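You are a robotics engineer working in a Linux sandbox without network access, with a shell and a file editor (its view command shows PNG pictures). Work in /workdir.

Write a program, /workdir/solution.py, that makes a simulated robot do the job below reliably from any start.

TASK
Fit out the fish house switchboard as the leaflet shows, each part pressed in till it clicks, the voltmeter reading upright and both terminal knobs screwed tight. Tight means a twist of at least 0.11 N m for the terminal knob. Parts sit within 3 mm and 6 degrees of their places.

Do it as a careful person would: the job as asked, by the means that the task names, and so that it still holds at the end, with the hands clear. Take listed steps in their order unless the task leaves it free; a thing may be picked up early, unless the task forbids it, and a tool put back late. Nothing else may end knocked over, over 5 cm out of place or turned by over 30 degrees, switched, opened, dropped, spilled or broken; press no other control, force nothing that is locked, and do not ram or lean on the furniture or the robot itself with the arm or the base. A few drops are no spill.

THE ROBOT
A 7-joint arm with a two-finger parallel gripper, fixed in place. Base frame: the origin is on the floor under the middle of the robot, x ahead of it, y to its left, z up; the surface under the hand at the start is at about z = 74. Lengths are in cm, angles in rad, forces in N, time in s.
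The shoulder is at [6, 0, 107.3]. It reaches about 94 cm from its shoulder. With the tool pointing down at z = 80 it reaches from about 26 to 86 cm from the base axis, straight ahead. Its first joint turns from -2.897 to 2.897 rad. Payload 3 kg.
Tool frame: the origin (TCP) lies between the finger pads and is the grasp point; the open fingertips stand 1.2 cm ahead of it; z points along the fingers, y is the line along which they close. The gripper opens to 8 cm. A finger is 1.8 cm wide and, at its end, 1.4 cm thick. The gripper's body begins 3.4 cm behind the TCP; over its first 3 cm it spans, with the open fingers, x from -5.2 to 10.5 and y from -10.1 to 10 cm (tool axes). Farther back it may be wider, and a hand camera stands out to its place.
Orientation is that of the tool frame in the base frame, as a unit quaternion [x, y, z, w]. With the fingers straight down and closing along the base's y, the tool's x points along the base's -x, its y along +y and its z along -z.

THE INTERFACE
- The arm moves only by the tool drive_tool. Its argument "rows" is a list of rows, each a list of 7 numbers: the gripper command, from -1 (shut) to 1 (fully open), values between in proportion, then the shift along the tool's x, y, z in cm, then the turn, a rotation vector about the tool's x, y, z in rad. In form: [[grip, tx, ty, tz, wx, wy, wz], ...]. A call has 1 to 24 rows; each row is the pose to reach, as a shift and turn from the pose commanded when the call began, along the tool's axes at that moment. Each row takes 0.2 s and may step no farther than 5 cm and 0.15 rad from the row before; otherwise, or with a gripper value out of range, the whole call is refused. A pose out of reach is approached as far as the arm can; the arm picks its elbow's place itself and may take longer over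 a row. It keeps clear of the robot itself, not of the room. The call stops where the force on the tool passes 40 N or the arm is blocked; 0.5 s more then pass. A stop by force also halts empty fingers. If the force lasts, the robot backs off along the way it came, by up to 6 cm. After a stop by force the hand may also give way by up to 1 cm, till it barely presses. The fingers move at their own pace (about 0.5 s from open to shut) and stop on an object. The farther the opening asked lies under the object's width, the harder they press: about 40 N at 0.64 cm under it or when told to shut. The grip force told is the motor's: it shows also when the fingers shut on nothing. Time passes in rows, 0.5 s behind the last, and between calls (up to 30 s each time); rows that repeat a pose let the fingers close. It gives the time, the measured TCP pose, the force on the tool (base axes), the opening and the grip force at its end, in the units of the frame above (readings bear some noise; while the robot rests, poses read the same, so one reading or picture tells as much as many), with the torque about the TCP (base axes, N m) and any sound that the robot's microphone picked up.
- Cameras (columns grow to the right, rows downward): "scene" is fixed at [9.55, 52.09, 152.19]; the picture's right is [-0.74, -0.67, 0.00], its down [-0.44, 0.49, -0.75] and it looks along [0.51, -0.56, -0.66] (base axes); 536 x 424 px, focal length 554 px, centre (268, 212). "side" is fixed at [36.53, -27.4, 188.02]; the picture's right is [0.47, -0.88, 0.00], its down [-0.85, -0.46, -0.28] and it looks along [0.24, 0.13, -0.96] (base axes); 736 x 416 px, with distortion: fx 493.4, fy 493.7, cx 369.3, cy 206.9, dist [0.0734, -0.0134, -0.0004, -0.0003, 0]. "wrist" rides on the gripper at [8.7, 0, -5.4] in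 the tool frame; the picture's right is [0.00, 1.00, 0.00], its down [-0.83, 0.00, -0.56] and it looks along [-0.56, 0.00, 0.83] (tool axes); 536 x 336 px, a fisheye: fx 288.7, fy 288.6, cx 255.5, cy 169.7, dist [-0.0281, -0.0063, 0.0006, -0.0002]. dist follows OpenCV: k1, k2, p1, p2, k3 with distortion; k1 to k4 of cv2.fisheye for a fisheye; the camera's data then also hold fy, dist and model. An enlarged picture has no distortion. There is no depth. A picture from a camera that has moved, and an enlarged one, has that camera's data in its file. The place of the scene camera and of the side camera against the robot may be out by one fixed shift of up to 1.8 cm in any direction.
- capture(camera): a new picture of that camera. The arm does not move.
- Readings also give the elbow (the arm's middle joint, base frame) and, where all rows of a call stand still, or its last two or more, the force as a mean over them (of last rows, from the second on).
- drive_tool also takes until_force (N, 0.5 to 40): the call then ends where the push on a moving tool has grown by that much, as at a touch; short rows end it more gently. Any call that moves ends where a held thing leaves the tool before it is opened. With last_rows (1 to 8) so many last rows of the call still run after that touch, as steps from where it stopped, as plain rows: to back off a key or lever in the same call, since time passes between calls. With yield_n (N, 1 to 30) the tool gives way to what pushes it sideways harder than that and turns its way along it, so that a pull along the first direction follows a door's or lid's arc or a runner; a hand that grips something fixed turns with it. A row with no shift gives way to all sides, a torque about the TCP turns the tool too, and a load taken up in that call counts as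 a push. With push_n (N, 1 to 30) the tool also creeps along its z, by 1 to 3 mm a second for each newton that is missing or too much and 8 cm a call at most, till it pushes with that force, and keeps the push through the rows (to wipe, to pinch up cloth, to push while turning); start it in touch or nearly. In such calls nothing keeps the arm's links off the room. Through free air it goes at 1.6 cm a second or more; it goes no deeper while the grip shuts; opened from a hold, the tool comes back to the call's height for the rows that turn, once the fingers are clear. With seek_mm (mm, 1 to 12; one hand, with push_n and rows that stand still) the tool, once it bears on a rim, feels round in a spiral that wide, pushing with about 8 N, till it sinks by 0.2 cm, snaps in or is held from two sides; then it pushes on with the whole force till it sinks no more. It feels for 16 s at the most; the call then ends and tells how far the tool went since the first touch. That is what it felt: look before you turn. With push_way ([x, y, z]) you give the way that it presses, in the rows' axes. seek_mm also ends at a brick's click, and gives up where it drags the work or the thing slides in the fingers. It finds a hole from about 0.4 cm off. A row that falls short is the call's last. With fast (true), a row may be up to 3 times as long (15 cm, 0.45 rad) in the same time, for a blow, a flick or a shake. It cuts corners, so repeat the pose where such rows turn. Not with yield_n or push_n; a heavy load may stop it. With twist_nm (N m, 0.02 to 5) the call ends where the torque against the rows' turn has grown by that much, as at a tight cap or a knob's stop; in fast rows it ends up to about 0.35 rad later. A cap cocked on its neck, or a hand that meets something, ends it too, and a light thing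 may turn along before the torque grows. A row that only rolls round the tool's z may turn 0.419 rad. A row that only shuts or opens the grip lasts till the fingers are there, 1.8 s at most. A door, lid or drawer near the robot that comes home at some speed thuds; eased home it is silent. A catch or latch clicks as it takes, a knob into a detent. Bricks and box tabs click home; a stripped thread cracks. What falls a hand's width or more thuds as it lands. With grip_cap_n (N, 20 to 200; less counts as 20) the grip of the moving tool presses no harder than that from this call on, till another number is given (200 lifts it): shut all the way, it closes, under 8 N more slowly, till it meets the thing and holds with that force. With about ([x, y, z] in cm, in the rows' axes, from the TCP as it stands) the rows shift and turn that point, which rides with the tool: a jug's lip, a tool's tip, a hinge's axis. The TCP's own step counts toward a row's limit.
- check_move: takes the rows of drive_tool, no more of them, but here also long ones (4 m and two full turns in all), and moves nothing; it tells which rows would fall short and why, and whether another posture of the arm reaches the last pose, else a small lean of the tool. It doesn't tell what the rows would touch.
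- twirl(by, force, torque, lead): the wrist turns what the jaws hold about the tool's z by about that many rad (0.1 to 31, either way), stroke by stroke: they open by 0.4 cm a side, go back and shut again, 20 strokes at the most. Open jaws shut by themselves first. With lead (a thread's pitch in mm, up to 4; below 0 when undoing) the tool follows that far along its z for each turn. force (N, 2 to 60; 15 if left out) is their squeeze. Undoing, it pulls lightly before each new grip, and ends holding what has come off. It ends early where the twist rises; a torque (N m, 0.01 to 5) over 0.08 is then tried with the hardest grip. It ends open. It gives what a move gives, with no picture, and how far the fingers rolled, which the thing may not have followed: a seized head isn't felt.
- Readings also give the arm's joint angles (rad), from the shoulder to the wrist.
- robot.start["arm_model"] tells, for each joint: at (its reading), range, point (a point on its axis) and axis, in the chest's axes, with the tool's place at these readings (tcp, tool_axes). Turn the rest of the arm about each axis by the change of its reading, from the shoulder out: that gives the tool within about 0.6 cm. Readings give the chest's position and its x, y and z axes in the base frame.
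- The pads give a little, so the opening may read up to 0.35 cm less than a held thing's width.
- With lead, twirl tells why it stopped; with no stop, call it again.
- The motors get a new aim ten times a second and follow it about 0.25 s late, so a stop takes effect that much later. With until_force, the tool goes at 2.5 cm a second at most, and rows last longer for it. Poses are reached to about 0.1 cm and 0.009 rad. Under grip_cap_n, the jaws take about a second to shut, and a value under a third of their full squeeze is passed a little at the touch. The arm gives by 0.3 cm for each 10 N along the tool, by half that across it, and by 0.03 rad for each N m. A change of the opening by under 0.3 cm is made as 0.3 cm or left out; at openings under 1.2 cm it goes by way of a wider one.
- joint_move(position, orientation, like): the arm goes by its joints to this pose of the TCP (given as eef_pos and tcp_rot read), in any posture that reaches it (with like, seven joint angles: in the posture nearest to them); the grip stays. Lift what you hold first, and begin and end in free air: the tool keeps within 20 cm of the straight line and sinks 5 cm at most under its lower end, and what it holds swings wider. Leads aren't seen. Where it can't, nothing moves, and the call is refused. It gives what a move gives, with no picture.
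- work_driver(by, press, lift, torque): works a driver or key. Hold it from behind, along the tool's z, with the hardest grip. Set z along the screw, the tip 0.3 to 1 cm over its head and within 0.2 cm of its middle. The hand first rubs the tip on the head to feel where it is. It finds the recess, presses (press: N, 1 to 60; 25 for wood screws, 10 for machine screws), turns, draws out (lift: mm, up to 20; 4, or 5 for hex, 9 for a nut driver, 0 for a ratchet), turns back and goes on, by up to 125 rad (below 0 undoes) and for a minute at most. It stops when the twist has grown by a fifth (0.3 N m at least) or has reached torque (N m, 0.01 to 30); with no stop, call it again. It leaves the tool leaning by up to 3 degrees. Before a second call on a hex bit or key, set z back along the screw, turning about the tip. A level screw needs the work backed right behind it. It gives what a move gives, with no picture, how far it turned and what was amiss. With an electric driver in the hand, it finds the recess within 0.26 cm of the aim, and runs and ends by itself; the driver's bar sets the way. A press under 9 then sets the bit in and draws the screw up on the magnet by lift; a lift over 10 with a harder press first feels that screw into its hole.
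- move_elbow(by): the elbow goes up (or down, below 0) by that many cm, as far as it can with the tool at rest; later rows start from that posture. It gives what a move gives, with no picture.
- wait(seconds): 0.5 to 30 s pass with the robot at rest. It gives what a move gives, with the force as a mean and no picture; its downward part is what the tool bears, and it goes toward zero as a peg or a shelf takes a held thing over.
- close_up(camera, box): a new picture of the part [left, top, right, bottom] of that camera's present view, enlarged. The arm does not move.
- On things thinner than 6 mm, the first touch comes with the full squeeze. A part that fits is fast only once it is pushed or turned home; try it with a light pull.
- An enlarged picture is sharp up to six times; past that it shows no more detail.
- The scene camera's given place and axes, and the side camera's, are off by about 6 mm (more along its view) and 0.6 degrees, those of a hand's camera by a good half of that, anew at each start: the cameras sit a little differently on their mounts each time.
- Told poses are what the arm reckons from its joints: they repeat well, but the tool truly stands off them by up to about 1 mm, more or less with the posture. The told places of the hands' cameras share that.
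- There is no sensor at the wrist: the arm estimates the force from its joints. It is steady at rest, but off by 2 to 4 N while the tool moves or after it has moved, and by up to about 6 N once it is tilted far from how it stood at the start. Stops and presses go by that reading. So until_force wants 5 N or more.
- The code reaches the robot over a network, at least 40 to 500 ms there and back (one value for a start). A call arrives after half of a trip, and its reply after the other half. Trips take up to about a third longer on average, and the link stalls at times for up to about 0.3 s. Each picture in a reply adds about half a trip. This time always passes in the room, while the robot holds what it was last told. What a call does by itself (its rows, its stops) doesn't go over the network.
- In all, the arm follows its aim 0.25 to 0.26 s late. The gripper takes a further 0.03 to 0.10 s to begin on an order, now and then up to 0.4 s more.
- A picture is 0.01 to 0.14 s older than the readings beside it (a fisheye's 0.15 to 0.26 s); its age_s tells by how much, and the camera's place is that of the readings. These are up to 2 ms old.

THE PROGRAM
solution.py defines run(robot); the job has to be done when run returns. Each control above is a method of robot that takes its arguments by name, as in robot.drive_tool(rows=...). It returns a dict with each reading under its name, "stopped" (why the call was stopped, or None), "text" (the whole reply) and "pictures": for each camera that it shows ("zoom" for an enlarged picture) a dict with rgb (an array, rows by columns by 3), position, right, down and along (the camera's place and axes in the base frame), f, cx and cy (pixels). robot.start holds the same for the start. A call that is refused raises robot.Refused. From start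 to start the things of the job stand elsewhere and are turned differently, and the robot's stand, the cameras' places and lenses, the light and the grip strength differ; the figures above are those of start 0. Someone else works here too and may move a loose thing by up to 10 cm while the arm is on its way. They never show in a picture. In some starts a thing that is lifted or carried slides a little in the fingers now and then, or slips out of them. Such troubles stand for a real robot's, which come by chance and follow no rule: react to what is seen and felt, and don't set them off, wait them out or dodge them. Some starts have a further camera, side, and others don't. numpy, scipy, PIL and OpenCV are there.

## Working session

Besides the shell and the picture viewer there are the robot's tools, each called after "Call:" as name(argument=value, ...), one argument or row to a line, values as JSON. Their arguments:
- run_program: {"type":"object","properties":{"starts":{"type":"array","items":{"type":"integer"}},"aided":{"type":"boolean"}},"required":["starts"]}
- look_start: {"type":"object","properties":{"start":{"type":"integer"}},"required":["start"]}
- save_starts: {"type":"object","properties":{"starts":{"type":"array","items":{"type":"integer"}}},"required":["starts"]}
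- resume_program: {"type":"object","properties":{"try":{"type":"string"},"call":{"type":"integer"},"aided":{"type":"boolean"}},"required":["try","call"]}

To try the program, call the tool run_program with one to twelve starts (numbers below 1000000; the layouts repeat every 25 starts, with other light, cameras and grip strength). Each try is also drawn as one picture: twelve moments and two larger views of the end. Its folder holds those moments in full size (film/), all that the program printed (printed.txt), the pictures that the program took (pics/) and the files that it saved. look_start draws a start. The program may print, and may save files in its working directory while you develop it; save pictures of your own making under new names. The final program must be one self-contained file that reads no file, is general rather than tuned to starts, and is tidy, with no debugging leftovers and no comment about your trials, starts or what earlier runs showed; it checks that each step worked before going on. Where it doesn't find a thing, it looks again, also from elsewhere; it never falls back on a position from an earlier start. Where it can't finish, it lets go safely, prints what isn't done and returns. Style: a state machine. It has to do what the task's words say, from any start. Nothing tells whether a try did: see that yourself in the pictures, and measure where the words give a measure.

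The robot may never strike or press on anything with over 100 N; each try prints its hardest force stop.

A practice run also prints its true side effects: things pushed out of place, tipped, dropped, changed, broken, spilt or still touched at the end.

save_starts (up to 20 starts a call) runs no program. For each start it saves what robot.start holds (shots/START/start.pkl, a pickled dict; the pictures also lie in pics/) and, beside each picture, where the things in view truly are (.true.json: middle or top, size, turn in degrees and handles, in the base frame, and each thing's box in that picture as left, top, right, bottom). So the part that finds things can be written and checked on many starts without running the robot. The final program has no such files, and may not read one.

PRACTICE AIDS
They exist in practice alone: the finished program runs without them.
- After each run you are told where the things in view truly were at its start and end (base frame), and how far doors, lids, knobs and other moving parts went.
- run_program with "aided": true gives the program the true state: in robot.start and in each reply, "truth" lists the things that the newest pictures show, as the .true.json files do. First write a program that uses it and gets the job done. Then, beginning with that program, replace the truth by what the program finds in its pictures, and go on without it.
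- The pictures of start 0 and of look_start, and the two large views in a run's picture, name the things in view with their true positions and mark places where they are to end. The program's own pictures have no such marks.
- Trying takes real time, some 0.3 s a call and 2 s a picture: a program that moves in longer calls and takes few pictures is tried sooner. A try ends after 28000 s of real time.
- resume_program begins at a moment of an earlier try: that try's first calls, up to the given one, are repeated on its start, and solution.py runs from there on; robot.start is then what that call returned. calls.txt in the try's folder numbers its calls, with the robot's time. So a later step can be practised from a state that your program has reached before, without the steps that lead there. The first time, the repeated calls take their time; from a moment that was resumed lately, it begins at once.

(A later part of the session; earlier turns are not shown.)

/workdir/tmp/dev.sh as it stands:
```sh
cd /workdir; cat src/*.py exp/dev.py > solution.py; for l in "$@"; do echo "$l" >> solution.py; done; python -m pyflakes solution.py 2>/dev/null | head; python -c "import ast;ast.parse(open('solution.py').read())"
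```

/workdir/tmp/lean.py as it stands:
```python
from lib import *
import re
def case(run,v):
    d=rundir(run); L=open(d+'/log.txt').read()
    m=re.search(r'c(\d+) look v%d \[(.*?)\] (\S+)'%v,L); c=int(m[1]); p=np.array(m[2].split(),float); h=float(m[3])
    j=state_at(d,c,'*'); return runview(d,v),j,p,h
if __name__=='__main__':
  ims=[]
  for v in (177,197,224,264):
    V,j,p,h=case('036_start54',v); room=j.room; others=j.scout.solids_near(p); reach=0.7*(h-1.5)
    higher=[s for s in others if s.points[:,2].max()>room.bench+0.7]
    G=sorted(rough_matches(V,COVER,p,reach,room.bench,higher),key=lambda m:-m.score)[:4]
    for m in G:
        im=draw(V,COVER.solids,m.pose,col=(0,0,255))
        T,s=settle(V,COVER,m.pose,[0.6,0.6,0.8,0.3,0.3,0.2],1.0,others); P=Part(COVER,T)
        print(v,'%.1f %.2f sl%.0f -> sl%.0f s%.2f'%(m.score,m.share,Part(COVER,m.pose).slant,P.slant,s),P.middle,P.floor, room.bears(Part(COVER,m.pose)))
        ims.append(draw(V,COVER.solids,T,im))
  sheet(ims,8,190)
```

```bash
cd /workdir && cat src/j_job.py
```

```text
# ---------------------------------------------------------------- the job

BENCH_HEIGHT = 74.0
FIRST_VIEW, FIRST_BEARINGS = leaning((37, 0, BENCH_HEIGHT + 32), 180, 10), (0, -40, 40, -20, 20)
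CALIBRATION_VIEWS = ((-14, 180, 50), (14, 180, 0), (14, 90, 0), (-14, 90, 50))
JOURNEYS_A_STEP, SEARCHES_A_STEP = 24, 3
TOUCH, UPRIGHT = 10.0, 2.5
THREAD_PITCH, LEAST_TURN, MOST_TURN, KNOB_TWIST, LAST_TWIST = 1.0, 20.0, 120.0, 0.17, 0.35
SLOT_OFFSETS = [(0, y) for y in (0, 0.07, -0.07, 0.14, -0.14, 0.22, -0.22)] + [
    (x, y) for y in (0, 0.09, -0.09) for x in (0.12, -0.12)] + [(0, 0.31), (0, -0.31)]
SEAT_OFFSETS = [(0, 0)] + [tuple(r * turn(Z, yaw)[:2, 0]) for r in (0.16, 0.32) for yaw in (0, 180, 90, 270, 45, 225, 135, 315)]


class State(Enum):
    FIND_BOARD = auto()
    CALIBRATE = auto()
    SURVEY = auto()
    CHOOSE = auto()
    APPROACH = auto()
    GRASP = auto()
    DRAG = auto()
    CARRY = auto()
    SET_DOWN = auto()
    STAND_IN_RACK = auto()
    ALIGN = auto()
    INSERT = auto()
    TURN_UPRIGHT = auto()
    PRESS = auto()
    PRESS_ON_TOP = auto()
    SCREW = auto()
    CHECK = auto()
    PUT_BACK = auto()
    RECOVER = auto()
    FINISH = auto()
    DONE = auto()


class Job:
    """The state machine. Each state has a method of its name, which returns the next state."""

    def __init__(self, robot):
        self.robot, self.hand = robot, Hand(robot)
        self.room = self.pilot = self.planner = self.scout = None
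        self.bearings = list(FIRST_BEARINGS)
        self.transfer = self.held = self.seated = None
        self.journeys = self.searches = 0
        self.is_fast = False

    def run(self, state=State.FIND_BOARD):
        while state is not State.DONE:
            try:
                state = getattr(self, state.name.lower())()
            except self.robot.Refused:
                state = State.DONE if state is State.FINISH else State.RECOVER
        for kind, _ in STEPS[len(self.room.fitted) if self.room else 0:]:
            print("Not fitted:", kind.name)

    @property
    def kind(self):
        return self.transfer.part.kind

    @property
    def load(self):
        return Blocks(moved(self.kind.hull, self.held), LONGEST_SLIDE / 3)

    def holding(self):
        return self.held is not None and self.hand.opening > 0.2

    def travel(self, goals):
        """Goes to the first of the poses to which there is a way, and tells whether the hand arrived."""
        hand, world, load = self.hand, self.room.obstacles(), None if self.held is None else self.load
        shunned = self.room.holes() if load and self.kind.family in ("fuse", "knob") else None
        for goal in goals[:4]:
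            stops = self.pilot.route(goal, world, load, shunned)
            if stops:
                up, over = stops[0][0], stops[-1][0]
                return ((up[2, 3] <= hand.aim[2, 3] or hand.glide_to(up))
                        and all(hand.swing_to(*stop) for stop in stops[1:])
                        and (over[2, 3] <= goal[2, 3] or hand.glide_to(goal)))
        return False

    def let_go(self, opening):
        """Takes the push off the part, opens the jaws and rises clear."""
        hand = self.hand
        hand.ease()
        hand.set_jaws(opening)
        self.held = None
        hand.move(raised(hand.aim, self.kind.top + 1.5))

    # ---- getting to know the room

    def find_board(self):
        hand = self.hand
        if not self.bearings:
            return State.FINISH
        aloft = pose(hand.arm.shoulder * (1, 1, 0)) @ turn(Z, self.bearings.pop(0)) @ FIRST_VIEW
        hand.swing_to(aloft, hand.arm.solve(aloft)[0][0])
        view = hand.look()
        hand.lens.seating, hand.lens.gains = np.eye(4), bench_balance(view.raw)
        board = find_board(view, BENCH_HEIGHT)
        if board is None:
            return State.FIND_BOARD
        self.room = Room(board)
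        self.pilot, self.scout = Pilot(hand, self.room), Scout(hand, self.room)
        self.planner = Planner(self.pilot)
        return State.CALIBRATE

    def calibrate(self):
        hand, room, views = self.hand, self.room, []
        for x, facing, tilt in CALIBRATION_VIEWS:
            target = apply(room.board, (x, 0, 0))
            if self.travel(self.pilot.viewpoints(target, 24, facing, [tilt])):
                views.append(hand.look(apply(room.board, (x / 2, 0, 0)), 17))
        if len(views) < 3 or min(calibrate(hand.lens, room, views, reach, 0.5) for reach in (1.2, 0.3)) < 0.7:
            self.room = None
            return State.FIND_BOARD
        hand.lens.gains = np.median([bench_balance(view.raw) for view in views], 0)
        self.scout.plan_search(NEAR_SPOTS, 36)
        return State.SURVEY

    def survey(self):
        scout = self.scout
        lead = scout.next_lead()
        if lead is None:
            if scout.knows_all() or self.searches >= SEARCHES_A_STEP:
                return State.CHOOSE
            self.searches += 1
            scout.plan_search(ALL_SPOTS, 24 + 4 * self.searches, board_too=True)
            return State.SURVEY
        self.hand.command_jaws(FULL_OPENING)
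        if self.travel(self.pilot.viewpoints(*lead, facing=180 if self.room.leaflet is None else None)):
            scout.take_stock(lead[0])
        return State.SURVEY

    # ---- taking a part

    def choose(self):
        room = self.room
        if len(room.fitted) == len(STEPS) or self.journeys >= JOURNEYS_A_STEP or room.rack is None:
            return State.FINISH
        kind, seat = STEPS[len(room.fitted)]
        self.journeys += 1
        self.transfer = self.planner.next_journey([part for part in room.loose if part.kind is kind], room.board @ seat)
        if self.transfer:
            return State.APPROACH
        if self.searches >= SEARCHES_A_STEP:
            return State.FINISH
        room.loose.clear()
        self.searches += 1
        self.scout.plan_search(NEAR_SPOTS, 32)
        return State.SURVEY

    def approach(self):
        """Hovers over the part and makes sure that it is still as the plan has it."""
        transfer = self.transfer
        planned, grasp = transfer.part, transfer.grasp
        self.hand.command_jaws(grasp.opening)
        if not self.travel(self.pilot.hover(grasp.tool[None])):
            return self.back_off()
        part = self.scout.look_again(planned)
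        if part is None:
            self.scout.look_round(planned.middle)
            return State.SURVEY
        change = part.pose @ inverse(planned.pose)
        if (part.kind is not planned.kind or np.linalg.norm(part.middle - planned.middle) > 0.6
                or np.linalg.norm(as_six(change)[3:]) > 0.1):
            return State.CHOOSE
        transfer.part, grasp.tool = part, change @ grasp.tool
        transfer.goal = change @ transfer.goal if transfer.onto == "drag" else transfer.goal
        return State.DRAG if transfer.onto == "drag" else State.GRASP

    def grasp(self):
        hand, part, grasp = self.hand, self.transfer.part, self.transfer.grasp
        feels_floor = FINGER_BLOCKS.lowest(grasp.tool[None])[0] < part.floor + 0.1
        if not hand.glide_to(self.pilot.hover(grasp.tool[None])[0]):
            return self.back_off()
        touched = not hand.glide_to(raised(grasp.tool, 0.25 * feels_floor), 1.0, until_force=TOUCH)
        if feels_floor and not touched:
            touched = hand.feel_down(grasp.tool[2, 3] - 0.65, 0.45)
        miss = hand.pose[:3, 3] - grasp.tool[:3, 3]
        if np.linalg.norm(miss[:2]) > 0.3 or abs(miss[2]) > 0.25:
            return self.back_off()
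        floor_error = miss[2] * feels_floor
        if touched:
            hand.move(raised(grasp.tool, miss[2] + (0.02 if feels_floor else 0.1)))
        hand.set_jaws(0)
        if hand.opening < 0.25 or (grasp.width and not -0.4 < hand.opening - grasp.width < 0.15):
            hand.set_jaws(grasp.opening)
            return self.back_off()
        self.held = centred(inverse(hand.pose) @ raised(part.pose, floor_error), part.kind, grasp.width)
        self.room.loose.remove(part)
        is_on_its_stud = part.kind.family == "knob" and np.linalg.norm((part.pose - self.transfer.goal)[:3, 3]) < part.kind.entry
        return State.SCREW if is_on_its_stud else State.CARRY

    def drag(self):
        hand, transfer = self.hand, self.transfer
        tool = transfer.grasp.tool
        if (hand.glide_to(self.pilot.hover(tool[None])[0]) and hand.glide_to(raised(tool, 0.4), 1.0, until_force=TOUCH)
                and hand.feel_down(tool[2, 3] - 1.0, 0.3)):
            hand.move(pose((*hand.aim[:2, 3], hand.pose[2, 3] - 0.4), hand.aim[:3, :3]), 0.25)
            hand.move(pose((transfer.goal - transfer.part.pose)[:3, 3]) @ hand.aim, 0.5, until_force=2 * TOUCH)
        self.planner.tried.append(transfer.part.middle)
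        return self.back_off()

    def back_off(self):
        """Rises from a part that the jaws didn't take, and has its surroundings looked at anew."""
        self.planner.failed.append(self.transfer.grasp.tool)
        self.hand.move(self.pilot.hover(self.hand.aim[None])[0])
        if self.transfer.part in self.room.loose:
            self.room.loose.remove(self.transfer.part)
        self.scout.look_round(self.transfer.part.middle)
        return State.SURVEY

    def carry(self):
        hand, transfer = self.hand, self.transfer
        hand.move(self.pilot.hover(hand.aim[None], self.load)[0])
        tool = transfer.goal @ inverse(self.held)
        over = (self.pilot.hover(tool[None], self.load)[0] if transfer.onto == "bench"
                else raised(tool, self.kind.entry + LONGEST_SLIDE))
        arrived = self.holding() and self.travel([over])
        if not self.holding():
            return State.RECOVER
        if not arrived:
            return State.PUT_BACK
        return {"bench": State.SET_DOWN, "rack": State.STAND_IN_RACK, "board": State.ALIGN}[transfer.onto]

    # ---- putting it down

    def set_down(self):
        hand, transfer = self.hand, self.transfer
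        tool = transfer.goal @ inverse(self.held)
        if not hand.move(raised(tool, 0.3), 1.0, until_force=TOUCH):
            hand.feel_down(tool[2, 3] - 0.9, 0.55)
        if not self.holding():
            return State.RECOVER
        if hand.pose[2, 3] > tool[2, 3] + LONGEST_SLIDE:
            self.planner.taken.append(transfer.goal[:3, 3])
            return State.PUT_BACK
        self.let_go(transfer.grasp.opening)
        part = Part(self.kind, transfer.goal)
        self.planner.tried.append(part.middle)
        if part.is_at_rest:
            self.room.loose.append(part)
        else:
            self.scout.look_round(part.middle)
        return State.SURVEY if self.scout.leads else State.CHOOSE

    def put_back(self):
        """Picks a free spot of the bench for a part that can't go where it was meant to."""
        self.journeys += 1
        self.hand.move(self.pilot.hover(self.hand.aim[None], self.load)[0])
        transfer = self.planner.putting_back(self.transfer, self.held)
        if transfer is None or self.journeys > JOURNEYS_A_STEP + 3:
            return State.RECOVER
        self.transfer = transfer
        return State.CARRY

    def lower(self, tool, offset):
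        """Lowers the part, a little off a tool pose, till something bears it. Tells how far over that pose it stays."""
        hand, kind = self.hand, self.kind
        trial = pose(self.transfer.goal[:3, :2] @ offset) @ tool
        clear = raised(trial, kind.entry + 0.3)
        risen = raised(hand.aim, max(0, clear[2, 3] - hand.aim[2, 3]))
        hand.drive([risen, *straight(risen, clear), clear, *straight(clear, raised(trial, kind.entry - 0.5), 0.2)])
        if self.holding() and hand.pose[2, 3] - tool[2, 3] < kind.entry - 0.06:
            hand.sink(tool[2, 3] + kind.catch + 0.08)
        return hand.pose[2, 3] - tool[2, 3]

    def probe(self, tool, offsets):
        """Tries one offset after another, and tells whether the part sank in instead of bearing on a rim.

        A part that stays only a little over its catch counts as sunk in where it stays clearly higher beside that spot.
        """
        kind, heights = self.kind, {}
        for offset in offsets:
            heights[offset] = self.lower(tool, offset)
            if not self.holding():
                return False
            if heights[offset] < kind.entry - min(0.7, (kind.entry - kind.catch) / 2):
                return True
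            best = min(heights, key=heights.get)
            if self.transfer.onto == "board" and heights[best] < min(max(heights.values()) - 0.11, kind.catch + 0.25):
                if best == offset or self.lower(tool, best) < heights[best] + 0.05:
                    return self.holding()
                del heights[best]
        return False

    def stand_in_rack(self):
        """Makes sure that the fuse hasn't slid and that the rack hasn't moved, and sets the fuse into its slot."""
        slot = self.transfer.goal[:3, 3]
        view = self.hand.look(slot, 7)
        held, support = seen_in_hand(view, self.kind, self.held)
        if support > 0.6 and np.linalg.norm((held - self.held)[:3, 3]) > 0.3:
            self.held = held
        _, fit = refine(RACK, [view], self.room.rack, on_a_level(0.5, 3), 0.4,
                        blockers=lambda _: moved(self.kind.solids, view.tool @ self.held))
        if fit.support < 0.35 or not self.probe(self.transfer.goal @ inverse(self.held), SLOT_OFFSETS):
            self.scout.look_round(slot)
            return State.PUT_BACK if self.holding() else State.RECOVER
        self.let_go(self.transfer.grasp.opening)
        self.room.loose.append(Part(self.kind, self.transfer.goal))
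        return State.CHOOSE

    # ---- fitting it

    def align(self):
        """Measures, in one picture, how the part sits in the jaws and where its seat is."""
        hand, kind, transfer = self.hand, self.kind, self.transfer
        view = hand.look(apply(hand.aim @ self.held, (0, 0, -0.5 - kind.depth / 2)), kind.radius + 2)
        held, support = seen_in_hand(view, kind, self.held)
        if support > 0.5:
            self.held = held
        elif kind.family not in ("fuse", "cover"):
            return State.PUT_BACK
        if np.linalg.norm((self.held - transfer.held)[:3, 3]) > 0.5:
            return State.PUT_BACK
        in_the_way = moved(kind.solids, view.tool @ self.held) + [s for part in self.room.fitted for s in part.hull]
        spot = apply(inverse(self.room.board), transfer.goal[:3, 3])
        board, fit = refine(BOARD, [view], self.room.board, [0.07, 0.07, 0.04, 0.001, 0.001, 0.002], 0.15,
                            middle=spot, blockers=lambda _: in_the_way)
        goal = board @ inverse(self.room.board) @ transfer.goal if fit.support > 0.5 else transfer.goal
        self.seated = goal @ inverse(self.held)
        return State.INSERT if self.has_room(self.seated) else State.PUT_BACK

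    def has_room(self, seated):
        return self.pilot.hand_gaps(raised(seated, 0.45)[None], self.hand.opening, self.room.obstacles())[0] > 0.05

    def insert(self):
        self.hand.clicked = False
        if not self.probe(self.seated, SEAT_OFFSETS):
            return State.PUT_BACK if self.holding() else State.RECOVER
        if self.kind.family == "knob":
            return State.SCREW
        return State.TURN_UPRIGHT if self.kind.is_round and self.kind.repeat else State.PRESS

    def turn_upright(self):
        """Looks at the face of a round part that lies in its hole, and turns it till it reads upright."""
        hand, kind = self.hand, self.kind
        wanted = raised(self.transfer.goal, kind.catch)
        hand.ease()
        view = hand.look(apply(wanted, kind.top * Z), kind.radius + 1)
        found, support = settle(view, kind, wanted, on_a_level(0.15, 10, 0.2), 0.2, self.scout.solids_near(wanted[:3, 3]))
        lacking = (heading(wanted[:3, 0]) - heading(found[:3, 0]) + kind.repeat / 2) % kind.repeat - kind.repeat / 2
        if not self.holding():
            return State.RECOVER
        if abs(lacking) < UPRIGHT or support < 0.5:
            return State.PRESS
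        self.journeys += 1
        turned = about(hand.aim, apply(inverse(hand.aim), found[:3, 3]), [0, 0, 0, 0, 0, np.radians(lacking)])
        if self.journeys < JOURNEYS_A_STEP and self.has_room(turned) and hand.glide_to(turned):
            return State.TURN_UPRIGHT
        return State.PUT_BACK

    def press(self):
        self.is_fast = self.hand.press()
        self.let_go(self.transfer.grasp.width + RELEASE)
        return State.CHECK if self.is_fast else State.PRESS_ON_TOP

    def press_on_top(self):
        """Presses with the shut fingertips, which bear more than a grip does."""
        hand, goal = self.hand, self.transfer.goal
        touching = pose(apply(goal, (self.kind.top + TIP) * Z), hand.aim[:3, :3])
        hand.move(raised(touching, self.kind.entry + 1))
        hand.set_jaws(0)
        hand.feel_down(touching[2, 3] - 0.5, 0.5)
        self.is_fast = hand.press()
        hand.move(raised(touching, self.kind.entry + 1))
        return State.CHECK

    def screw(self):
        """Turns the knob till the twist rises twice in a row, and gives it a last firm turn. One that binds early is undone."""
        hand, turned, binds = self.hand, 0.0, 0
        start = hand.pose[:3, 3]
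        hand.move(raised(hand.aim, start[2] - hand.aim[2, 3] - 0.15))
        while binds < 2 and turned < MOST_TURN and hand.opening > 1:
            rolled, bound = hand.twirl(15, KNOB_TWIST, THREAD_PITCH)
            turned, binds = turned + max(rolled, 1), (binds + 1) * bound
            hand.move(pose(start - min(turned * THREAD_PITCH / (20 * np.pi), self.kind.catch) * Z, hand.aim[:3, :3]))
        self.is_fast = binds == 2 and turned > LEAST_TURN
        if self.is_fast:
            hand.tighten(32, LAST_TWIST)
        elif hand.opening > 1:
            hand.twirl(-min(turned + 3, 25), LAST_TWIST, THREAD_PITCH)
        self.let_go(self.transfer.grasp.opening)
        return State.CHECK

    def check(self):
        """Counts a part as fitted only if it clicked or went tight. Any other is taken up again."""
        if self.is_fast:
            self.room.fitted.append(Part(self.kind, self.transfer.goal))
            self.journeys = self.searches = 0
            self.planner.failed.clear()
            self.planner.tried.clear()
        else:
            self.room.loose.append(Part(self.kind, raised(self.transfer.goal, self.kind.catch)))
        return State.CHOOSE

    # ---- when things go wrong, and at the end

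    def recover(self):
        """Lays down what the hand may hold, and has the part looked for round the hand."""
        hand = self.hand
        self.journeys += 1
        if self.room is None:
            return State.FIND_BOARD
        hand.aim = hand.pose
        if self.holding():
            hand.move(raised(hand.aim, self.room.bench - self.load.lowest(hand.aim[None])[0] - 0.5), 0.5, until_force=TOUCH)
            self.let_go(self.transfer.grasp.opening)
        self.held = None
        self.scout.look_round(hand.pose[:3, 3])
        return State.SURVEY if self.journeys < JOURNEYS_A_STEP else State.FINISH

    def finish(self):
        self.hand.command_jaws(FULL_OPENING)
        if self.room:
            self.travel(self.pilot.viewpoints(self.room.on_bench(0, -16), 36))
        return State.DONE


def run(robot):
    Job(robot).run()
```

```bash
cd /workdir && cat src/f_room.py src/e_hand.py
```

```text
# ---------------------------------------------------------------- the room

@dataclass(eq=False)
class Part:
    kind: Kind
    pose: np.ndarray

    @property
    def middle(self):
        return apply(self.pose, self.kind.middle)

    @property
    def slant(self):
        return angle_between(self.pose[:3, 2], Z)

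    @property
    def floor(self):
        return apply(self.pose, self.kind.points)[:, 2].min()

    @property
    def is_at_rest(self):
        return any(abs(self.slant - angle_between(rest[:3, 2], Z)) < 4 for rest in self.kind.rests)

    @property
    def hull(self):
        return moved(self.kind.hull, self.pose)

    @property
    def solids(self):
        return moved(self.kind.solids, self.pose)


@dataclass
class Room:
    """What is known of the bench and of all that is on it."""
    board: np.ndarray
    leaflet: np.ndarray = None
    rack: np.ndarray = None
    loose: list = field(default_factory=list)
    fitted: list = field(default_factory=list)

    @property
    def bench(self):
        return self.board[2, 3] - BOARD_HEIGHT

    def on_bench(self, x, y, height=0.0):
        return np.array([*apply(self.board, (x, y, 0))[:2], self.bench + height])

    def is_over_board(self, point):
        x, y, z = apply(inverse(self.board), point)
        return abs(x) < BOARD_SIZE[0] / 2 and abs(y) < BOARD_SIZE[1] / 2 and z > -0.5

    def is_on_rack(self, part):
        return part.floor > self.bench + 0.5 and not self.is_over_board(part.middle)

    def is_in_slot(self, part):
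        slots = [] if self.rack is None else apply(self.rack, [(*slot, 0) for slot in RACK_SLOTS])
        return (part.kind.family == "fuse" and part.slant < 25
                and any(np.linalg.norm(slot - part.pose[:3, 3]) < 0.5 for slot in slots))

    def bears(self, part):
        """Whether the part would rest on what is under it, and not fall through a hole."""
        drop = cast(self.fixtures(), part.middle + 50 * Z, -Z[None])[1][0] - 50
        under = max(self.bench, part.middle[2] - drop)
        to_hole = np.linalg.norm(apply(inverse(self.board), part.middle)[:2] - (ROUND_HOLES + ROCKER_HOLES), axis=1).min()
        falls = part.kind.radius < 1.5 and to_hole < 0.9 and under < self.board[2, 3] + 2 * RIM_HEIGHT
        return (abs(part.floor - under) < 0.4 and not falls) or self.is_in_slot(part)

    def open_seats(self, kind):
        """The free seats into which a part of this kind may fall."""
        return [self.board @ seat for other, seat in STEPS[len(self.fitted):] if other.family == kind.family]

    def levels_at(self, view, point):
        """The heights on which a thing may rest that shows at this point."""
        if self.is_over_board(point):
            return ([self.board[2, 3], self.board[2, 3] + SOCKET_HEIGHT]
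                    + [part.floor + COVER.top for part in self.fitted if part.kind is COVER])
        rack_top = self.bench + RACK_HEIGHT
        over = view.on_level(view.project(point), rack_top)
        near_rack = self.rack is not None and (np.abs(apply(inverse(self.rack), over)) < np.add(RACK_SIZE, 3)[[0, 1, 1]] / 2).all()
        return [self.bench] + [rack_top, rack_top - FUSES["red"].depth] * bool(near_rack)

    def fixtures(self, rack=True):
        """All that stays where it is. Till the leaflet is found, it is taken to stand right behind the board."""
        guesses = [self.board @ pose((x, 12, -BOARD_HEIGHT)) for x in (-12, 12)]
        solids = moved(BOARD, self.board)
        for leaflet in guesses if self.leaflet is None else [self.leaflet]:
            solids += moved(LEAFLET + EASEL, leaflet)
        solids += moved(RACK, self.rack) if rack and self.rack is not None else []
        return solids + [solid for part in self.fitted for solid in part.hull]

    def obstacles(self, without=()):
        loose = [solid for part in self.loose if part not in without for solid in part.hull]
        return Blocks(self.fixtures() + moved(WALLS, self.board) + loose)

    def holes(self):
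        """The air over the half of the board that has holes in it, into which a small part could fall."""
        return Blocks([box((COLUMNS[1], 0), (17, 18), 0, 40, "any").moved(self.board)])


# ---------------------------------------------------------------- ways through the room

BODY_BLOCKS, FINGER_BLOCKS = Blocks(HAND_BODY, 0.1), Blocks(fingers(0))
ROLL_SPARE, OVER_PARTS = 0.16, 5.2
LIFTS, BULGES = (0, 2, 4, 7, 11, 16, 23), (0, 6, -6, 12, -12, 20, -20, 30, -30)


class Pilot:
    """Finds poses and paths in which the arm keeps clear of the room."""

    def __init__(self, hand, room):
        self.hand, self.arm, self.room = hand, hand.arm, room

    def hand_gaps(self, tools, openings, world):
        boxes = np.tile(FINGER_BLOCKS.poses, (len(tools), 1, 1, 1))
        boxes[:, :, 1, 3] += np.sign(boxes[:, :, 1, 3]) * np.reshape(openings, (-1, 1)) / 2
        return np.min([world.gaps(tools[:, None] @ boxes, FINGER_BLOCKS.halves), world.gaps_to(BODY_BLOCKS, tools),
                       BODY_BLOCKS.lowest(tools) - self.room.bench + 0.2], 0)

    def links_clear(self, joints, world):
        links, halves = self.arm.links(joints)
        lowest = links[:, 0, 2, 3] - np.abs(links[:, 0, 2, :3]) @ halves[0]
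        return (world.gaps(links, halves) > 0.8) & (lowest > self.room.bench + 0.5)

    def arm_fits(self, tools, world):
        """Whether the arm reaches each pose, with some play left in its wrist and its links clear of the room."""
        joints, reached = self.arm.solve(tools)
        reached &= (joints[:, 6] > self.arm.low[6] + ROLL_SPARE) & (joints[:, 6] < self.arm.high[6] - ROLL_SPARE)
        reached &= (joints[:, 5] > WRIST_BEND + 0.04) & (np.abs(joints[:, 4]) < WRIST_SWIVEL - 0.1)
        return reached & self.links_clear(joints, world)

    def hover(self, tools, load=None):
        """The poses right over these in which the hand and its load pass over any loose part."""
        lowest = np.min([blocks.lowest(tools) for blocks in (FINGER_BLOCKS, BODY_BLOCKS, load) if blocks], 0)
        return poses_from(tools[:, :3, 3] + np.outer(np.maximum(self.room.bench + OVER_PARTS - lowest, 2.5), Z),
                          tools[:, :3, :3])

    def ways_to(self, goal):
        """Lists of stops, each a pose with its joint angles, the shortest list first.

        The first stop lies right over the hand and the last right over the goal. One more may bow the way to a side.
        """
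        arm, start = self.arm, self.hand.aim
        tops = min(start[2, 3], goal[2, 3]) + np.array(LIFTS)
        ups, overs = (np.array([raised(end, max(0, top - end[2, 3])) for top in tops]) for end in (start, goal))
        (firsts, _), (lasts, reached) = arm.solve(ups, self.hand.joints), arm.solve(overs)
        means, aside = (firsts + lasts) / 2, unit(np.cross(Z, (goal - start)[:3, 3]))
        ways = [(LIFTS[i], [(ups[i], firsts[i]), (overs[i], lasts[i])]) for i in np.flatnonzero(reached)]
        halfway = (ups[:, :3, 3] + overs[:, :3, 3]) / 2
        middles = np.concatenate([poses_from(halfway + bulge * aside, arm.forward(means)[0][:, :3, :3]) for bulge in BULGES])
        between, passed = arm.solve(middles, np.tile(means, (len(BULGES), 1)))
        for k in np.flatnonzero(passed & np.tile(reached, len(BULGES))):
            bulge, i = BULGES[k // len(LIFTS)], k % len(LIFTS)
            ways.append((LIFTS[i] + 5 + 0.3 * abs(bulge),
                         [(ups[i], firsts[i]), (middles[k], between[k]), (overs[i], lasts[i])]))
        return [stops for _, stops in sorted(ways, key=lambda way: way[0])]

    def keeps_near_line(self, stops):
        """Whether each swing stays as near to the straight line as the robot asks for."""
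        for (start, first), (end, last) in zip(stops, stops[1:]):
            places = self.arm.forward(np.linspace(first, last, 9))[0][:, :3, 3]
            if (np.linalg.norm(places - np.linspace(start[:3, 3], end[:3, 3], 9), axis=1).max() > 16
                    or places[:, 2].min() < min(start[2, 3], end[2, 3]) - 4):
                return False
        return True

    def route(self, goal, world, load=None, shunned=None):
        """The stops on a short clear way to the goal, or None. The load also keeps out of the shunned blocks."""
        ways, opening = self.ways_to(goal), max(self.hand.opening, self.hand.asked)
        at_ends = self.hand_gaps(np.array([self.hand.aim, goal]), opening, world).min()
        for margin in (1.2, np.clip(at_ends - 0.1, 0.05, 0.4)):
            for stops in ways:
                joints = self.arm.sweep([angles for _, angles in stops])
                tools = self.arm.forward(joints)[0]
                lowest = min(blocks.lowest(tools).min() for blocks in (FINGER_BLOCKS, BODY_BLOCKS, load) if blocks)
                if lowest < self.room.bench + OVER_PARTS - 0.7:
                    continue
                gaps = self.hand_gaps(tools, opening, world)
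                if load:
                    gaps = np.minimum(gaps, world.gaps_to(load, tools))
                if load and shunned and margin > 1:
                    gaps = np.minimum(gaps, shunned.gaps_to(load, tools) + margin)
                if gaps.min() >= margin and self.links_clear(joints, world).all() and self.keeps_near_line(stops):
                    return stops
        return None

    def efforts(self, tools, start=None):
        """How much of a journey it is to each pose, roughly in seconds."""
        start = self.hand.aim if start is None else start
        return (np.abs(self.arm.roll_for(tools) - self.arm.roll_for(start[None])) * 1.5
                + np.arccos(np.clip(tools[:, :3, 2] @ start[:3, 2], -1, 1))
                + np.linalg.norm(tools[:, :3, 3] - start[:3, 3], axis=1) / 22)

    def viewpoints(self, target, distance, facing=None, tilts=(0, 24, 45)):
        """Poses from which the camera looks down on a point, the handiest first."""
        tools, costs = [], []
        for side, tilt in itertools.product(range(0, 360, 30), tilts):
            tool = leaning((0, 0, 0), side + heading(target - self.arm.shoulder), tilt)
            camera = tool @ CAMERA_MOUNT @ turn(X, 10)
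            eye = target - distance * camera[:3, 2]
            blocked = cast(self.room.fixtures(), eye, camera[None, :3, 2])[1][0] < distance - 2
            tools.append(pose(eye - camera[:3, 3]) @ tool)
            costs.append(abs(tilt - 24) / 15 + 20 * blocked + (0 if facing is None else abs(wrapped(side - facing)) / 3))
        tools, world = np.array(tools), self.room.obstacles()
        good = (self.hand_gaps(tools, FULL_OPENING, world) > 2) & self.arm_fits(tools, world)
        order = np.argsort(costs + self.efforts(tools))
        return list(tools[order[good[order]]])


# ---------------------------------------------------------------- the hand

ROW_SHIFT, ROW_TURN, ROWS_A_CALL = 4.5, 0.13, 24
SIDE_GIVE = 0.016

# A press goes by these depths under the touch and steps for a row. The last one is brisk, to outrun the force stop.
PRESSES = [(0.6, 0.3), (1.0, 0.3), (1.35, 0.3), (1.7, 0.3), (2.0, 0.3), (2.9, 1.0)]
WRIST_PICTURE, WRIST_CENTRE, WRIST_F = (536, 336), np.array([255.5, 169.7]), 288.7


def straight(start, end, step=ROW_SHIFT):
    """Evenly spaced poses from just after the start up to the end."""
    shift = end[:3, 3] - start[:3, 3]
    spin = Rotation.from_matrix(end[:3, :3] @ start[:3, :3].T).as_rotvec()
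    count = max(1, int(np.ceil(max(np.linalg.norm(shift) / step, np.linalg.norm(spin) / ROW_TURN))))
    shares = np.arange(1, count + 1)[:, None] / count
    return list(poses_from(start[:3, 3] + shares * shift, Rotation.from_rotvec(shares * spin).as_matrix() @ start[:3, :3]))


class Hand:
    """The robot's controls in terms of poses, with its newest readings."""

    def __init__(self, robot):
        self.robot, self.arm, self.lens = robot, Kinematics(robot.start), Lens()
        self.asked, self.clicked = FULL_OPENING, False
        self.note(robot.start)
        self.aim = self.pose

    def note(self, reply):
        self.reply = reply
        self.pose = pose(reply["eef_pos"], Rotation.from_quat(reply["tcp_rot"]).as_matrix())
        self.joints, self.force = np.array(reply["joint angles"]), np.array(reply["ft_force"])
        self.opening = reply["gripper_width"]
        self.clicked |= "snap" in str(reply.get("heard"))
        self.steady = False
        return reply["stopped"]

    def drive(self, path, **options):
        """Goes through the poses, a row for each, and tells why it was stopped, if it was."""
        path = list(path)
        while path:
            sixes = [as_six(inverse(self.aim) @ target) for target in path[:ROWS_A_CALL]]
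            steps = np.linalg.norm(np.diff(sixes, axis=0)[:, 3:], axis=1)
            count = 1 + np.argmax(np.r_[steps > 0.148, True])
            rows = [[2 * self.asked / FULL_OPENING - 1, *six.tolist()] for six in sixes[:count]]
            if self.note(self.robot.drive_tool(rows=rows, **options)):
                self.aim = self.pose
                return self.reply["stopped"]
            self.aim, path = path[count - 1], path[count:]
        return None

    def move(self, target, step=ROW_SHIFT, **options):
        return self.drive(straight(self.aim, target, step), **options)

    def arrived(self):
        miss = as_six(inverse(self.aim) @ self.pose)
        if self.reply["stopped"] or np.linalg.norm(miss[:3]) > 0.4 or np.linalg.norm(miss[3:]) > 0.025:
            self.aim = self.pose
            return False
        return True

    def glide_to(self, target, step=ROW_SHIFT, **options):
        """Goes straight through free air, and tells whether it got there."""
        self.move(target, step, **options)
        return self.arrived()

    def swing_to(self, target, joints, splits=2):
        """Goes by the joints through free air, in parts if the whole is refused, and tells whether it got there."""
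        if self.asked > 0 and abs(self.asked - self.opening) > 0.4:
            self.drive([self.aim])
        try:
            self.note(self.robot.joint_move(position=target[:3, 3].tolist(), like=joints.tolist(),
                                            orientation=Rotation.from_matrix(target[:3, :3]).as_quat().tolist()))
        except self.robot.Refused:
            halfway = (self.joints + joints) / 2
            return (splits > 0 and self.swing_to(self.arm.forward(halfway[None])[0][0], halfway, splits - 1)
                    and self.swing_to(target, joints, splits - 1))
        self.aim = target
        return self.arrived()

    def command_jaws(self, opening):
        """Sets the opening that goes with the coming moves."""
        self.asked = float(np.clip(opening, 0, FULL_OPENING))

    def set_jaws(self, opening):
        self.command_jaws(opening)
        self.drive([self.aim])

    def feel_down(self, lowest, step):
        """Sinks step by step, down to a height at the most, and tells whether something bears the hand."""
        while self.aim[2, 3] > lowest + 0.01:
            stopped = self.move(raised(self.aim, -min(step, self.aim[2, 3] - lowest)), 0.25)
            if stopped or self.pose[2, 3] - self.aim[2, 3] > 0.14:
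                return True
        return False

    def ease(self):
        """Takes off a push."""
        if np.linalg.norm((self.pose - self.aim)[:3, 3]) > 0.08:
            self.move(pose(self.pose[:3, 3], self.aim[:3, :3]))

    def sink(self, lowest):
        """Pushes down lightly, giving way to the sides, as long as the hand sinks and is over a height."""
        before = np.inf
        while lowest < self.pose[2, 3] < before - 0.05:
            before = self.pose[2, 3]
            self.move(pose((*SIDE_GIVE * self.force[:2], before - 0.65 - self.aim[2, 3])) @ self.aim, 0.3)

    def press(self):
        """Presses down harder and harder, giving way to the sides, and tells whether something clicked."""
        touching, slant = pose(self.pose[:3, 3], self.aim[:3, :3]), np.zeros(2)
        for depth, step in PRESSES:
            for _ in range(3):
                if self.clicked:
                    return True
                height = touching[2, 3]
                if not self.move(pose((*slant * depth, -depth)) @ touching, step):
                    slant += SIDE_GIVE * self.force[:2] / depth
                touching[2, 3] = min(height, self.pose[2, 3])
                if touching[2, 3] > height - 0.2:
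                    break
        return self.clicked

    def twirl(self, by, torque, pitch):
        """Turns what the jaws hold along its thread, for some strokes. Tells how far, and whether the twist stopped it."""
        stopped = self.note(self.robot.twirl(by=by, force=15, torque=torque, lead=pitch * float(np.sign(by))))
        self.aim = self.pose
        self.command_jaws(self.opening)
        return abs(self.reply["fingers rolled"]), "torque" in str(stopped)

    def tighten(self, degrees, torque):
        """Reaches back with open jaws, shuts them hard and turns slowly, up to a twist."""
        start = self.aim
        self.move(start @ turn(Z, -degrees))
        self.set_jaws(0)
        self.drive([start @ turn(Z, back) for back in np.linspace(-degrees, 0, 15)], twist_nm=torque)

    def look(self, point=None, half=None):
        """An enlarged wrist picture: of all that lies ahead, or of so many cm round a point."""
        if not self.steady:
            self.note(self.robot.wait(seconds=0.5))
            self.steady = True
        frame = [55, 0, 456, 320]
        if point is not None:
            ahead = apply(inverse(self.pose @ CAMERA_MOUNT @ self.lens.seating), point)
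            middle = WRIST_CENTRE + WRIST_F * unit(ahead[:2]) * np.radians(angle_between(ahead, Z))
            size = np.clip(WRIST_F * np.arctan(half / np.linalg.norm(ahead)), 25, 160)
            middle = np.clip(middle, (size, 12), np.subtract(WRIST_PICTURE, (size, 12)))
            sizes = np.array([size, min(size, middle[1], WRIST_PICTURE[1] - middle[1])])
            frame = [int(edge) for edge in (*(middle - sizes), *(middle + sizes))]
        return View(self.robot.close_up(camera="wrist", box=frame)["pictures"]["zoom"], self.lens, self.opening)
```

```bash
cd /workdir && sh tmp/dev.sh && tail -5 solution.py && cat tmp/lodged.py && cat exp/dev.py
```

```text
    except Stop: pass
    except Exception: print(traceback.format_exc()[-400:]); log(traceback.format_exc())
    pickle.dump(DEV['views'],open('views.pkl','wb'))
    import re
    print(re.sub(r'(?:(?:be|ra|bo) )+',lambda m:str(len(m[0])//3) ,' '.join(TRAIL)).replace('] ',']')); print('calls',DEV['calls'],'pics',DEV['pics'],'t',DEV['t'],'cpu %.0f real %.0f'%(time.process_time(),time.time()-t0))
from lean import *
C=[('041_start51',168,VOLTMETER,(69.7,19.0,79.5)),('041_start51',467,CHARGER,(69.2,14,79.5)),('041_start51',827,ROCKERS['red'],(57.7,8.1,79.1)),('041_start53',81,VOLTMETER,(69.3,24.2,79.5)),('041_start53',302,OUTLET,(69.7,12.5,79.5)),('041_start54',155,ROCKERS['red'],(57.2,-24.6,79.5))]
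ims=[]
for r,v,kind,tr in C:
    V,j,p,h=case(r,v); room=j.room; others=j.scout.solids_near(p)
    room.open_seats=lambda k:[room.board@s for o,s in STEPS if o.family==k.family and not any(np.linalg.norm((f.pose-room.board@s)[:3,3])<1 for f in room.fitted)]
    seat=min(room.open_seats(kind),key=lambda s:np.linalg.norm(s[:3,3]-tr))
    if 0:
      for m in seated_matches(V,kind,seat,others):
        reach=max(0.4,kind.radius/5); T,s=settle(V,kind,m.pose,[0.7*reach]*2+[kind.radius/8,.3,.3,.2],reach,others); P=Part(kind,T)
        print('    %.1f %.2f sl%.0f -> sl%.0f s%.2f'%(m.score,m.share,Part(kind,m.pose).slant,P.slant,s),P.middle-tr)
    t=time.time(); part=recognise(V,room,p,6,[kind],others); im=V.raw[:,:,::-1].copy()
    print(r,v,kind.name,None if part is None else (part.middle-tr,round(part.slant)),'%.1f'%(time.time()-t))
    ims.append(draw(V,kind.solids,part.pose,im) if part else im)
sheet(ims,3,460)


# ================= dev harness =================
import pickle, time, io, traceback, os
np.set_printoptions(precision=2,suppress=True,linewidth=200)
LOG=[]; DEV={'calls':0,'pics':0,'views':[],'t':0}
def log(*a):
    s=' '.join(str(x) for x in a); LOG.append(s)
    with open('log.txt','a') as f: f.write(s+'\n')
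class Pk(pickle.Pickler):
    def persistent_id(s,o):
        if isinstance(o,Kind): return ('kind',KINDS.index(o))
        if isinstance(o,Spy): return ('robot',0)
        if isinstance(o,type) and globals().get(o.__name__) is o and o.__module__==Job.__module__: return ('cls',o.__name__)
def unpk(path,robot):
    class U(pickle.Unpickler):
        def persistent_load(s,p): return KINDS[p[1]] if p[0]=='kind' else robot if p[0]=='robot' else globals()[p[1]]
    return U(open(path,'rb')).load()
class Spy:
    def __init__(s,r): s.r=r; s.start=r.start; s.Refused=r.Refused
    def __getattr__(s,n):
        def call(**k):
            try: r=getattr(s.r,n)(**k)
            except s.r.Refused as e: log('   REFUSED',n,e,str(k)[:300]); raise
            DEV['calls']+=1; DEV['t']=r.get('time_s',DEV['t'])
            if 'truth' in r: DEV['truth']=r['truth']
            if n=='drive_tool': DEV['last']='%d%s'%(len(k['rows']),'u' if 'until_force' in k else '')
            return r
        return call
def wrap(cls,name,after):
    old=getattr(cls,name) if cls else globals()[name]
    def new(*a,**k):
        out=old(*a,**k); after(out,*a,**k); return out
    if cls: setattr(cls,name,new)
    else: globals()[name]=new
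_drive=Hand.drive
def drive(h,path,**o):
    path=list(path); out=_drive(h,path,**o); r=h.reply
    log('   c%d t%.0f rows %s'%(DEV['calls'],r['time_s'],DEV.get('last')),'at',h.pose[:3,3],'err',h.pose[:3,3]-path[-1][:3,3],'%.1f'%np.degrees(np.linalg.norm(as_six(inverse(path[-1])@h.pose)[3:])),'F',h.force,'w',h.opening,*(['M',np.array(r['ft_torque'])] if h.force[2]>8 else []),r.get('heard',''),'STOP '+out if out else '')
    return out
Hand.drive=drive
def _look(v,h,*a,**k):
    DEV['views'].append((DEV['calls'],None,v.f,v.centre,v.told,v.opening,h.lens.seating,h.lens.gains)); v.n=DEV['pics']; DEV['pics']+=1
    log('   c%d look v%d'%(DEV['calls'],v.n),*a)
wrap(Hand,'look',_look)
wrap(Hand,'twirl',lambda o,h,*a: log('   c%d twirl'%DEV['calls'],h.pose[:3,3],o,{k:v for k,v in h.reply.items() if k in('fingers rolled','strokes','heard','ft_torque')}))
def pdesc(p): return None if p is None else '%s %s sl%.0f y%.0f'%(p.kind.name,p.middle,p.slant,heading(p.pose[:3,2] if 20<p.slant<160 else p.pose[:3,0]))
wrap(None,'recognise',lambda o,v,room,m,*a: log('    recognise at',m,'->',pdesc(o)))
wrap(None,'calibrate',lambda o,l,room,*a: log('    cal',as_six(l.seating)*[1,1,1,57,57,57],room.board[:3,3],round(heading(room.board[:3,0]),2),round(o,2)))
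wrap(None,'find_leaflet',lambda o,v,room: log('    leaflet',None if o is None else ((inverse(room.board)@o)[:3,3],round(heading((inverse(room.board)@o)[:3,0]),1))))
def _settle(o,v,k,g,*a): DEV['settle']=o[1]
wrap(None,'settle',_settle)
wrap(Scout,'look_again',lambda o,s,p: log('    look_again',pdesc(p),'->',pdesc(o),'%.2f'%DEV['settle']))
wrap(None,'seen_in_hand',lambda o,v,k,h: log('    in hand',apply(o[0],k.middle)-apply(h,k.middle),np.degrees(as_six(o[0]@inverse(h))[3:]),'%.2f'%o[1]))
def _refine(o,solids,views,g,*a,**k):
    if solids is BOARD or solids is RACK: log('    %s fit'%('board' if solids is BOARD else 'rack'),o[1].values[:3],'%.2f'%np.degrees(o[1].values[5]),'%.2f len %.0f'%(o[1].support,o[1].length),o[0][:3,3])
wrap(None,'refine',_refine)
wrap(Pilot,'route',lambda o,p,g,*a: o is None and log('    NO ROUTE to',g[:3,3]))
def _probe(o,j,tool,offs): log('    probe ->',o,(inverse(j.transfer.goal)[:3,:3]@(j.hand.pose-tool)[:3,3]))
wrap(Job,'probe',_probe)
def _swing(o,h,t,q,*a): log('   c%d t%.0f swing'%(DEV['calls'],h.reply['time_s']),'at',h.pose[:3,3],'err',h.pose[:3,3]-t[:3,3],'q',h.joints.round(1),'dq %.2f'%np.abs(q-h.joints).max(),'w',h.opening,h.reply.get('heard',''),h.reply['stopped'] or '')
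wrap(Hand,'swing_to',_swing)
def _press(o,j): log('    press ->',o.name)
wrap(Job,'press',_press)
TRAIL=[]
class Stop(Exception): pass
def spy_state(st):
    name=st.name.lower(); old=getattr(Job,name)
    def new(j):
        if st in (State.CHOOSE,State.SURVEY) or st in SAVE_AT:
            r=j.hand.reply; j.hand.reply={k:v for k,v in r.items() if k!='pictures'}
            with open('st_%04d_%s.pkl'%(DEV['calls'],name),'wb') as f: Pk(f).dump((j,st.name))
            pickle.dump(DEV['views'],open('views.pkl','wb'))
        if st is State.CHOOSE and len(j.room.fitted)>=STOP_AFTER: raise Stop
        log('%s c%d t%.0f cpu%.0f'%(st.name,DEV['calls'],DEV['t'],time.process_time()))
        out=old(j)
        if st is State.CHOOSE and j.transfer and out is State.APPROACH:
            t=j.transfer; log('  >>',len(j.room.fitted),pdesc(t.part),'->',t.onto,t.goal[:3,3],'tilt %.0f'%np.degrees(np.arcsin(t.grasp.tool[2,0])),'width',t.grasp.width)
        if st is State.CHECK: TRAIL.append('[%d]'%len(j.room.fitted) if j.is_fast else 'LOOSE@%d'%DEV['calls'])
        if st is State.CARRY: TRAIL.append(j.transfer.onto[:2])
        if out in (State.PUT_BACK,State.RECOVER,State.PRESS_ON_TOP) or (out is State.FINISH and len(j.room.fitted)<18) or (out is State.SURVEY and st not in (State.SURVEY,State.CALIBRATE)): TRAIL.append('%s>%s@%d'%(st.name,out.name,DEV['calls']))
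        return out
    setattr(Job,name,new)
SAVE_AT=(State.ALIGN,State.APPROACH,State.SCREW); STOP_AFTER=99; FIRST=0; RESUME=None
for st in State:
    if st is not State.DONE: spy_state(st)
_print=print
def print(*a):
    if a[0]=='Not fitted:': TRAIL.append('NF' if 'NF' not in TRAIL else '.')
    else: _print(*a)
def run(robot):
    spy=Spy(robot); t0=time.time()
    STEPS[:]=STEPS[FIRST:]+STEPS[:FIRST]
    try:
        if RESUME:
            job,st=unpk(RESUME,spy); DEV['calls']=int(RESUME.split('st_')[-1][:4]); job.run(State[st])
        else: Job(spy).run()
    except Stop: pass
    except Exception: print(traceback.format_exc()[-400:]); log(traceback.format_exc())
    pickle.dump(DEV['views'],open('views.pkl','wb'))
    import re
    print(re.sub(r'(?:(?:be|ra|bo) )+',lambda m:str(len(m[0])//3) ,' '.join(TRAIL)).replace('] ',']')); print('calls',DEV['calls'],'pics',DEV['pics'],'t',DEV['t'],'cpu %.0f real %.0f'%(time.process_time(),time.time()-t0))
```

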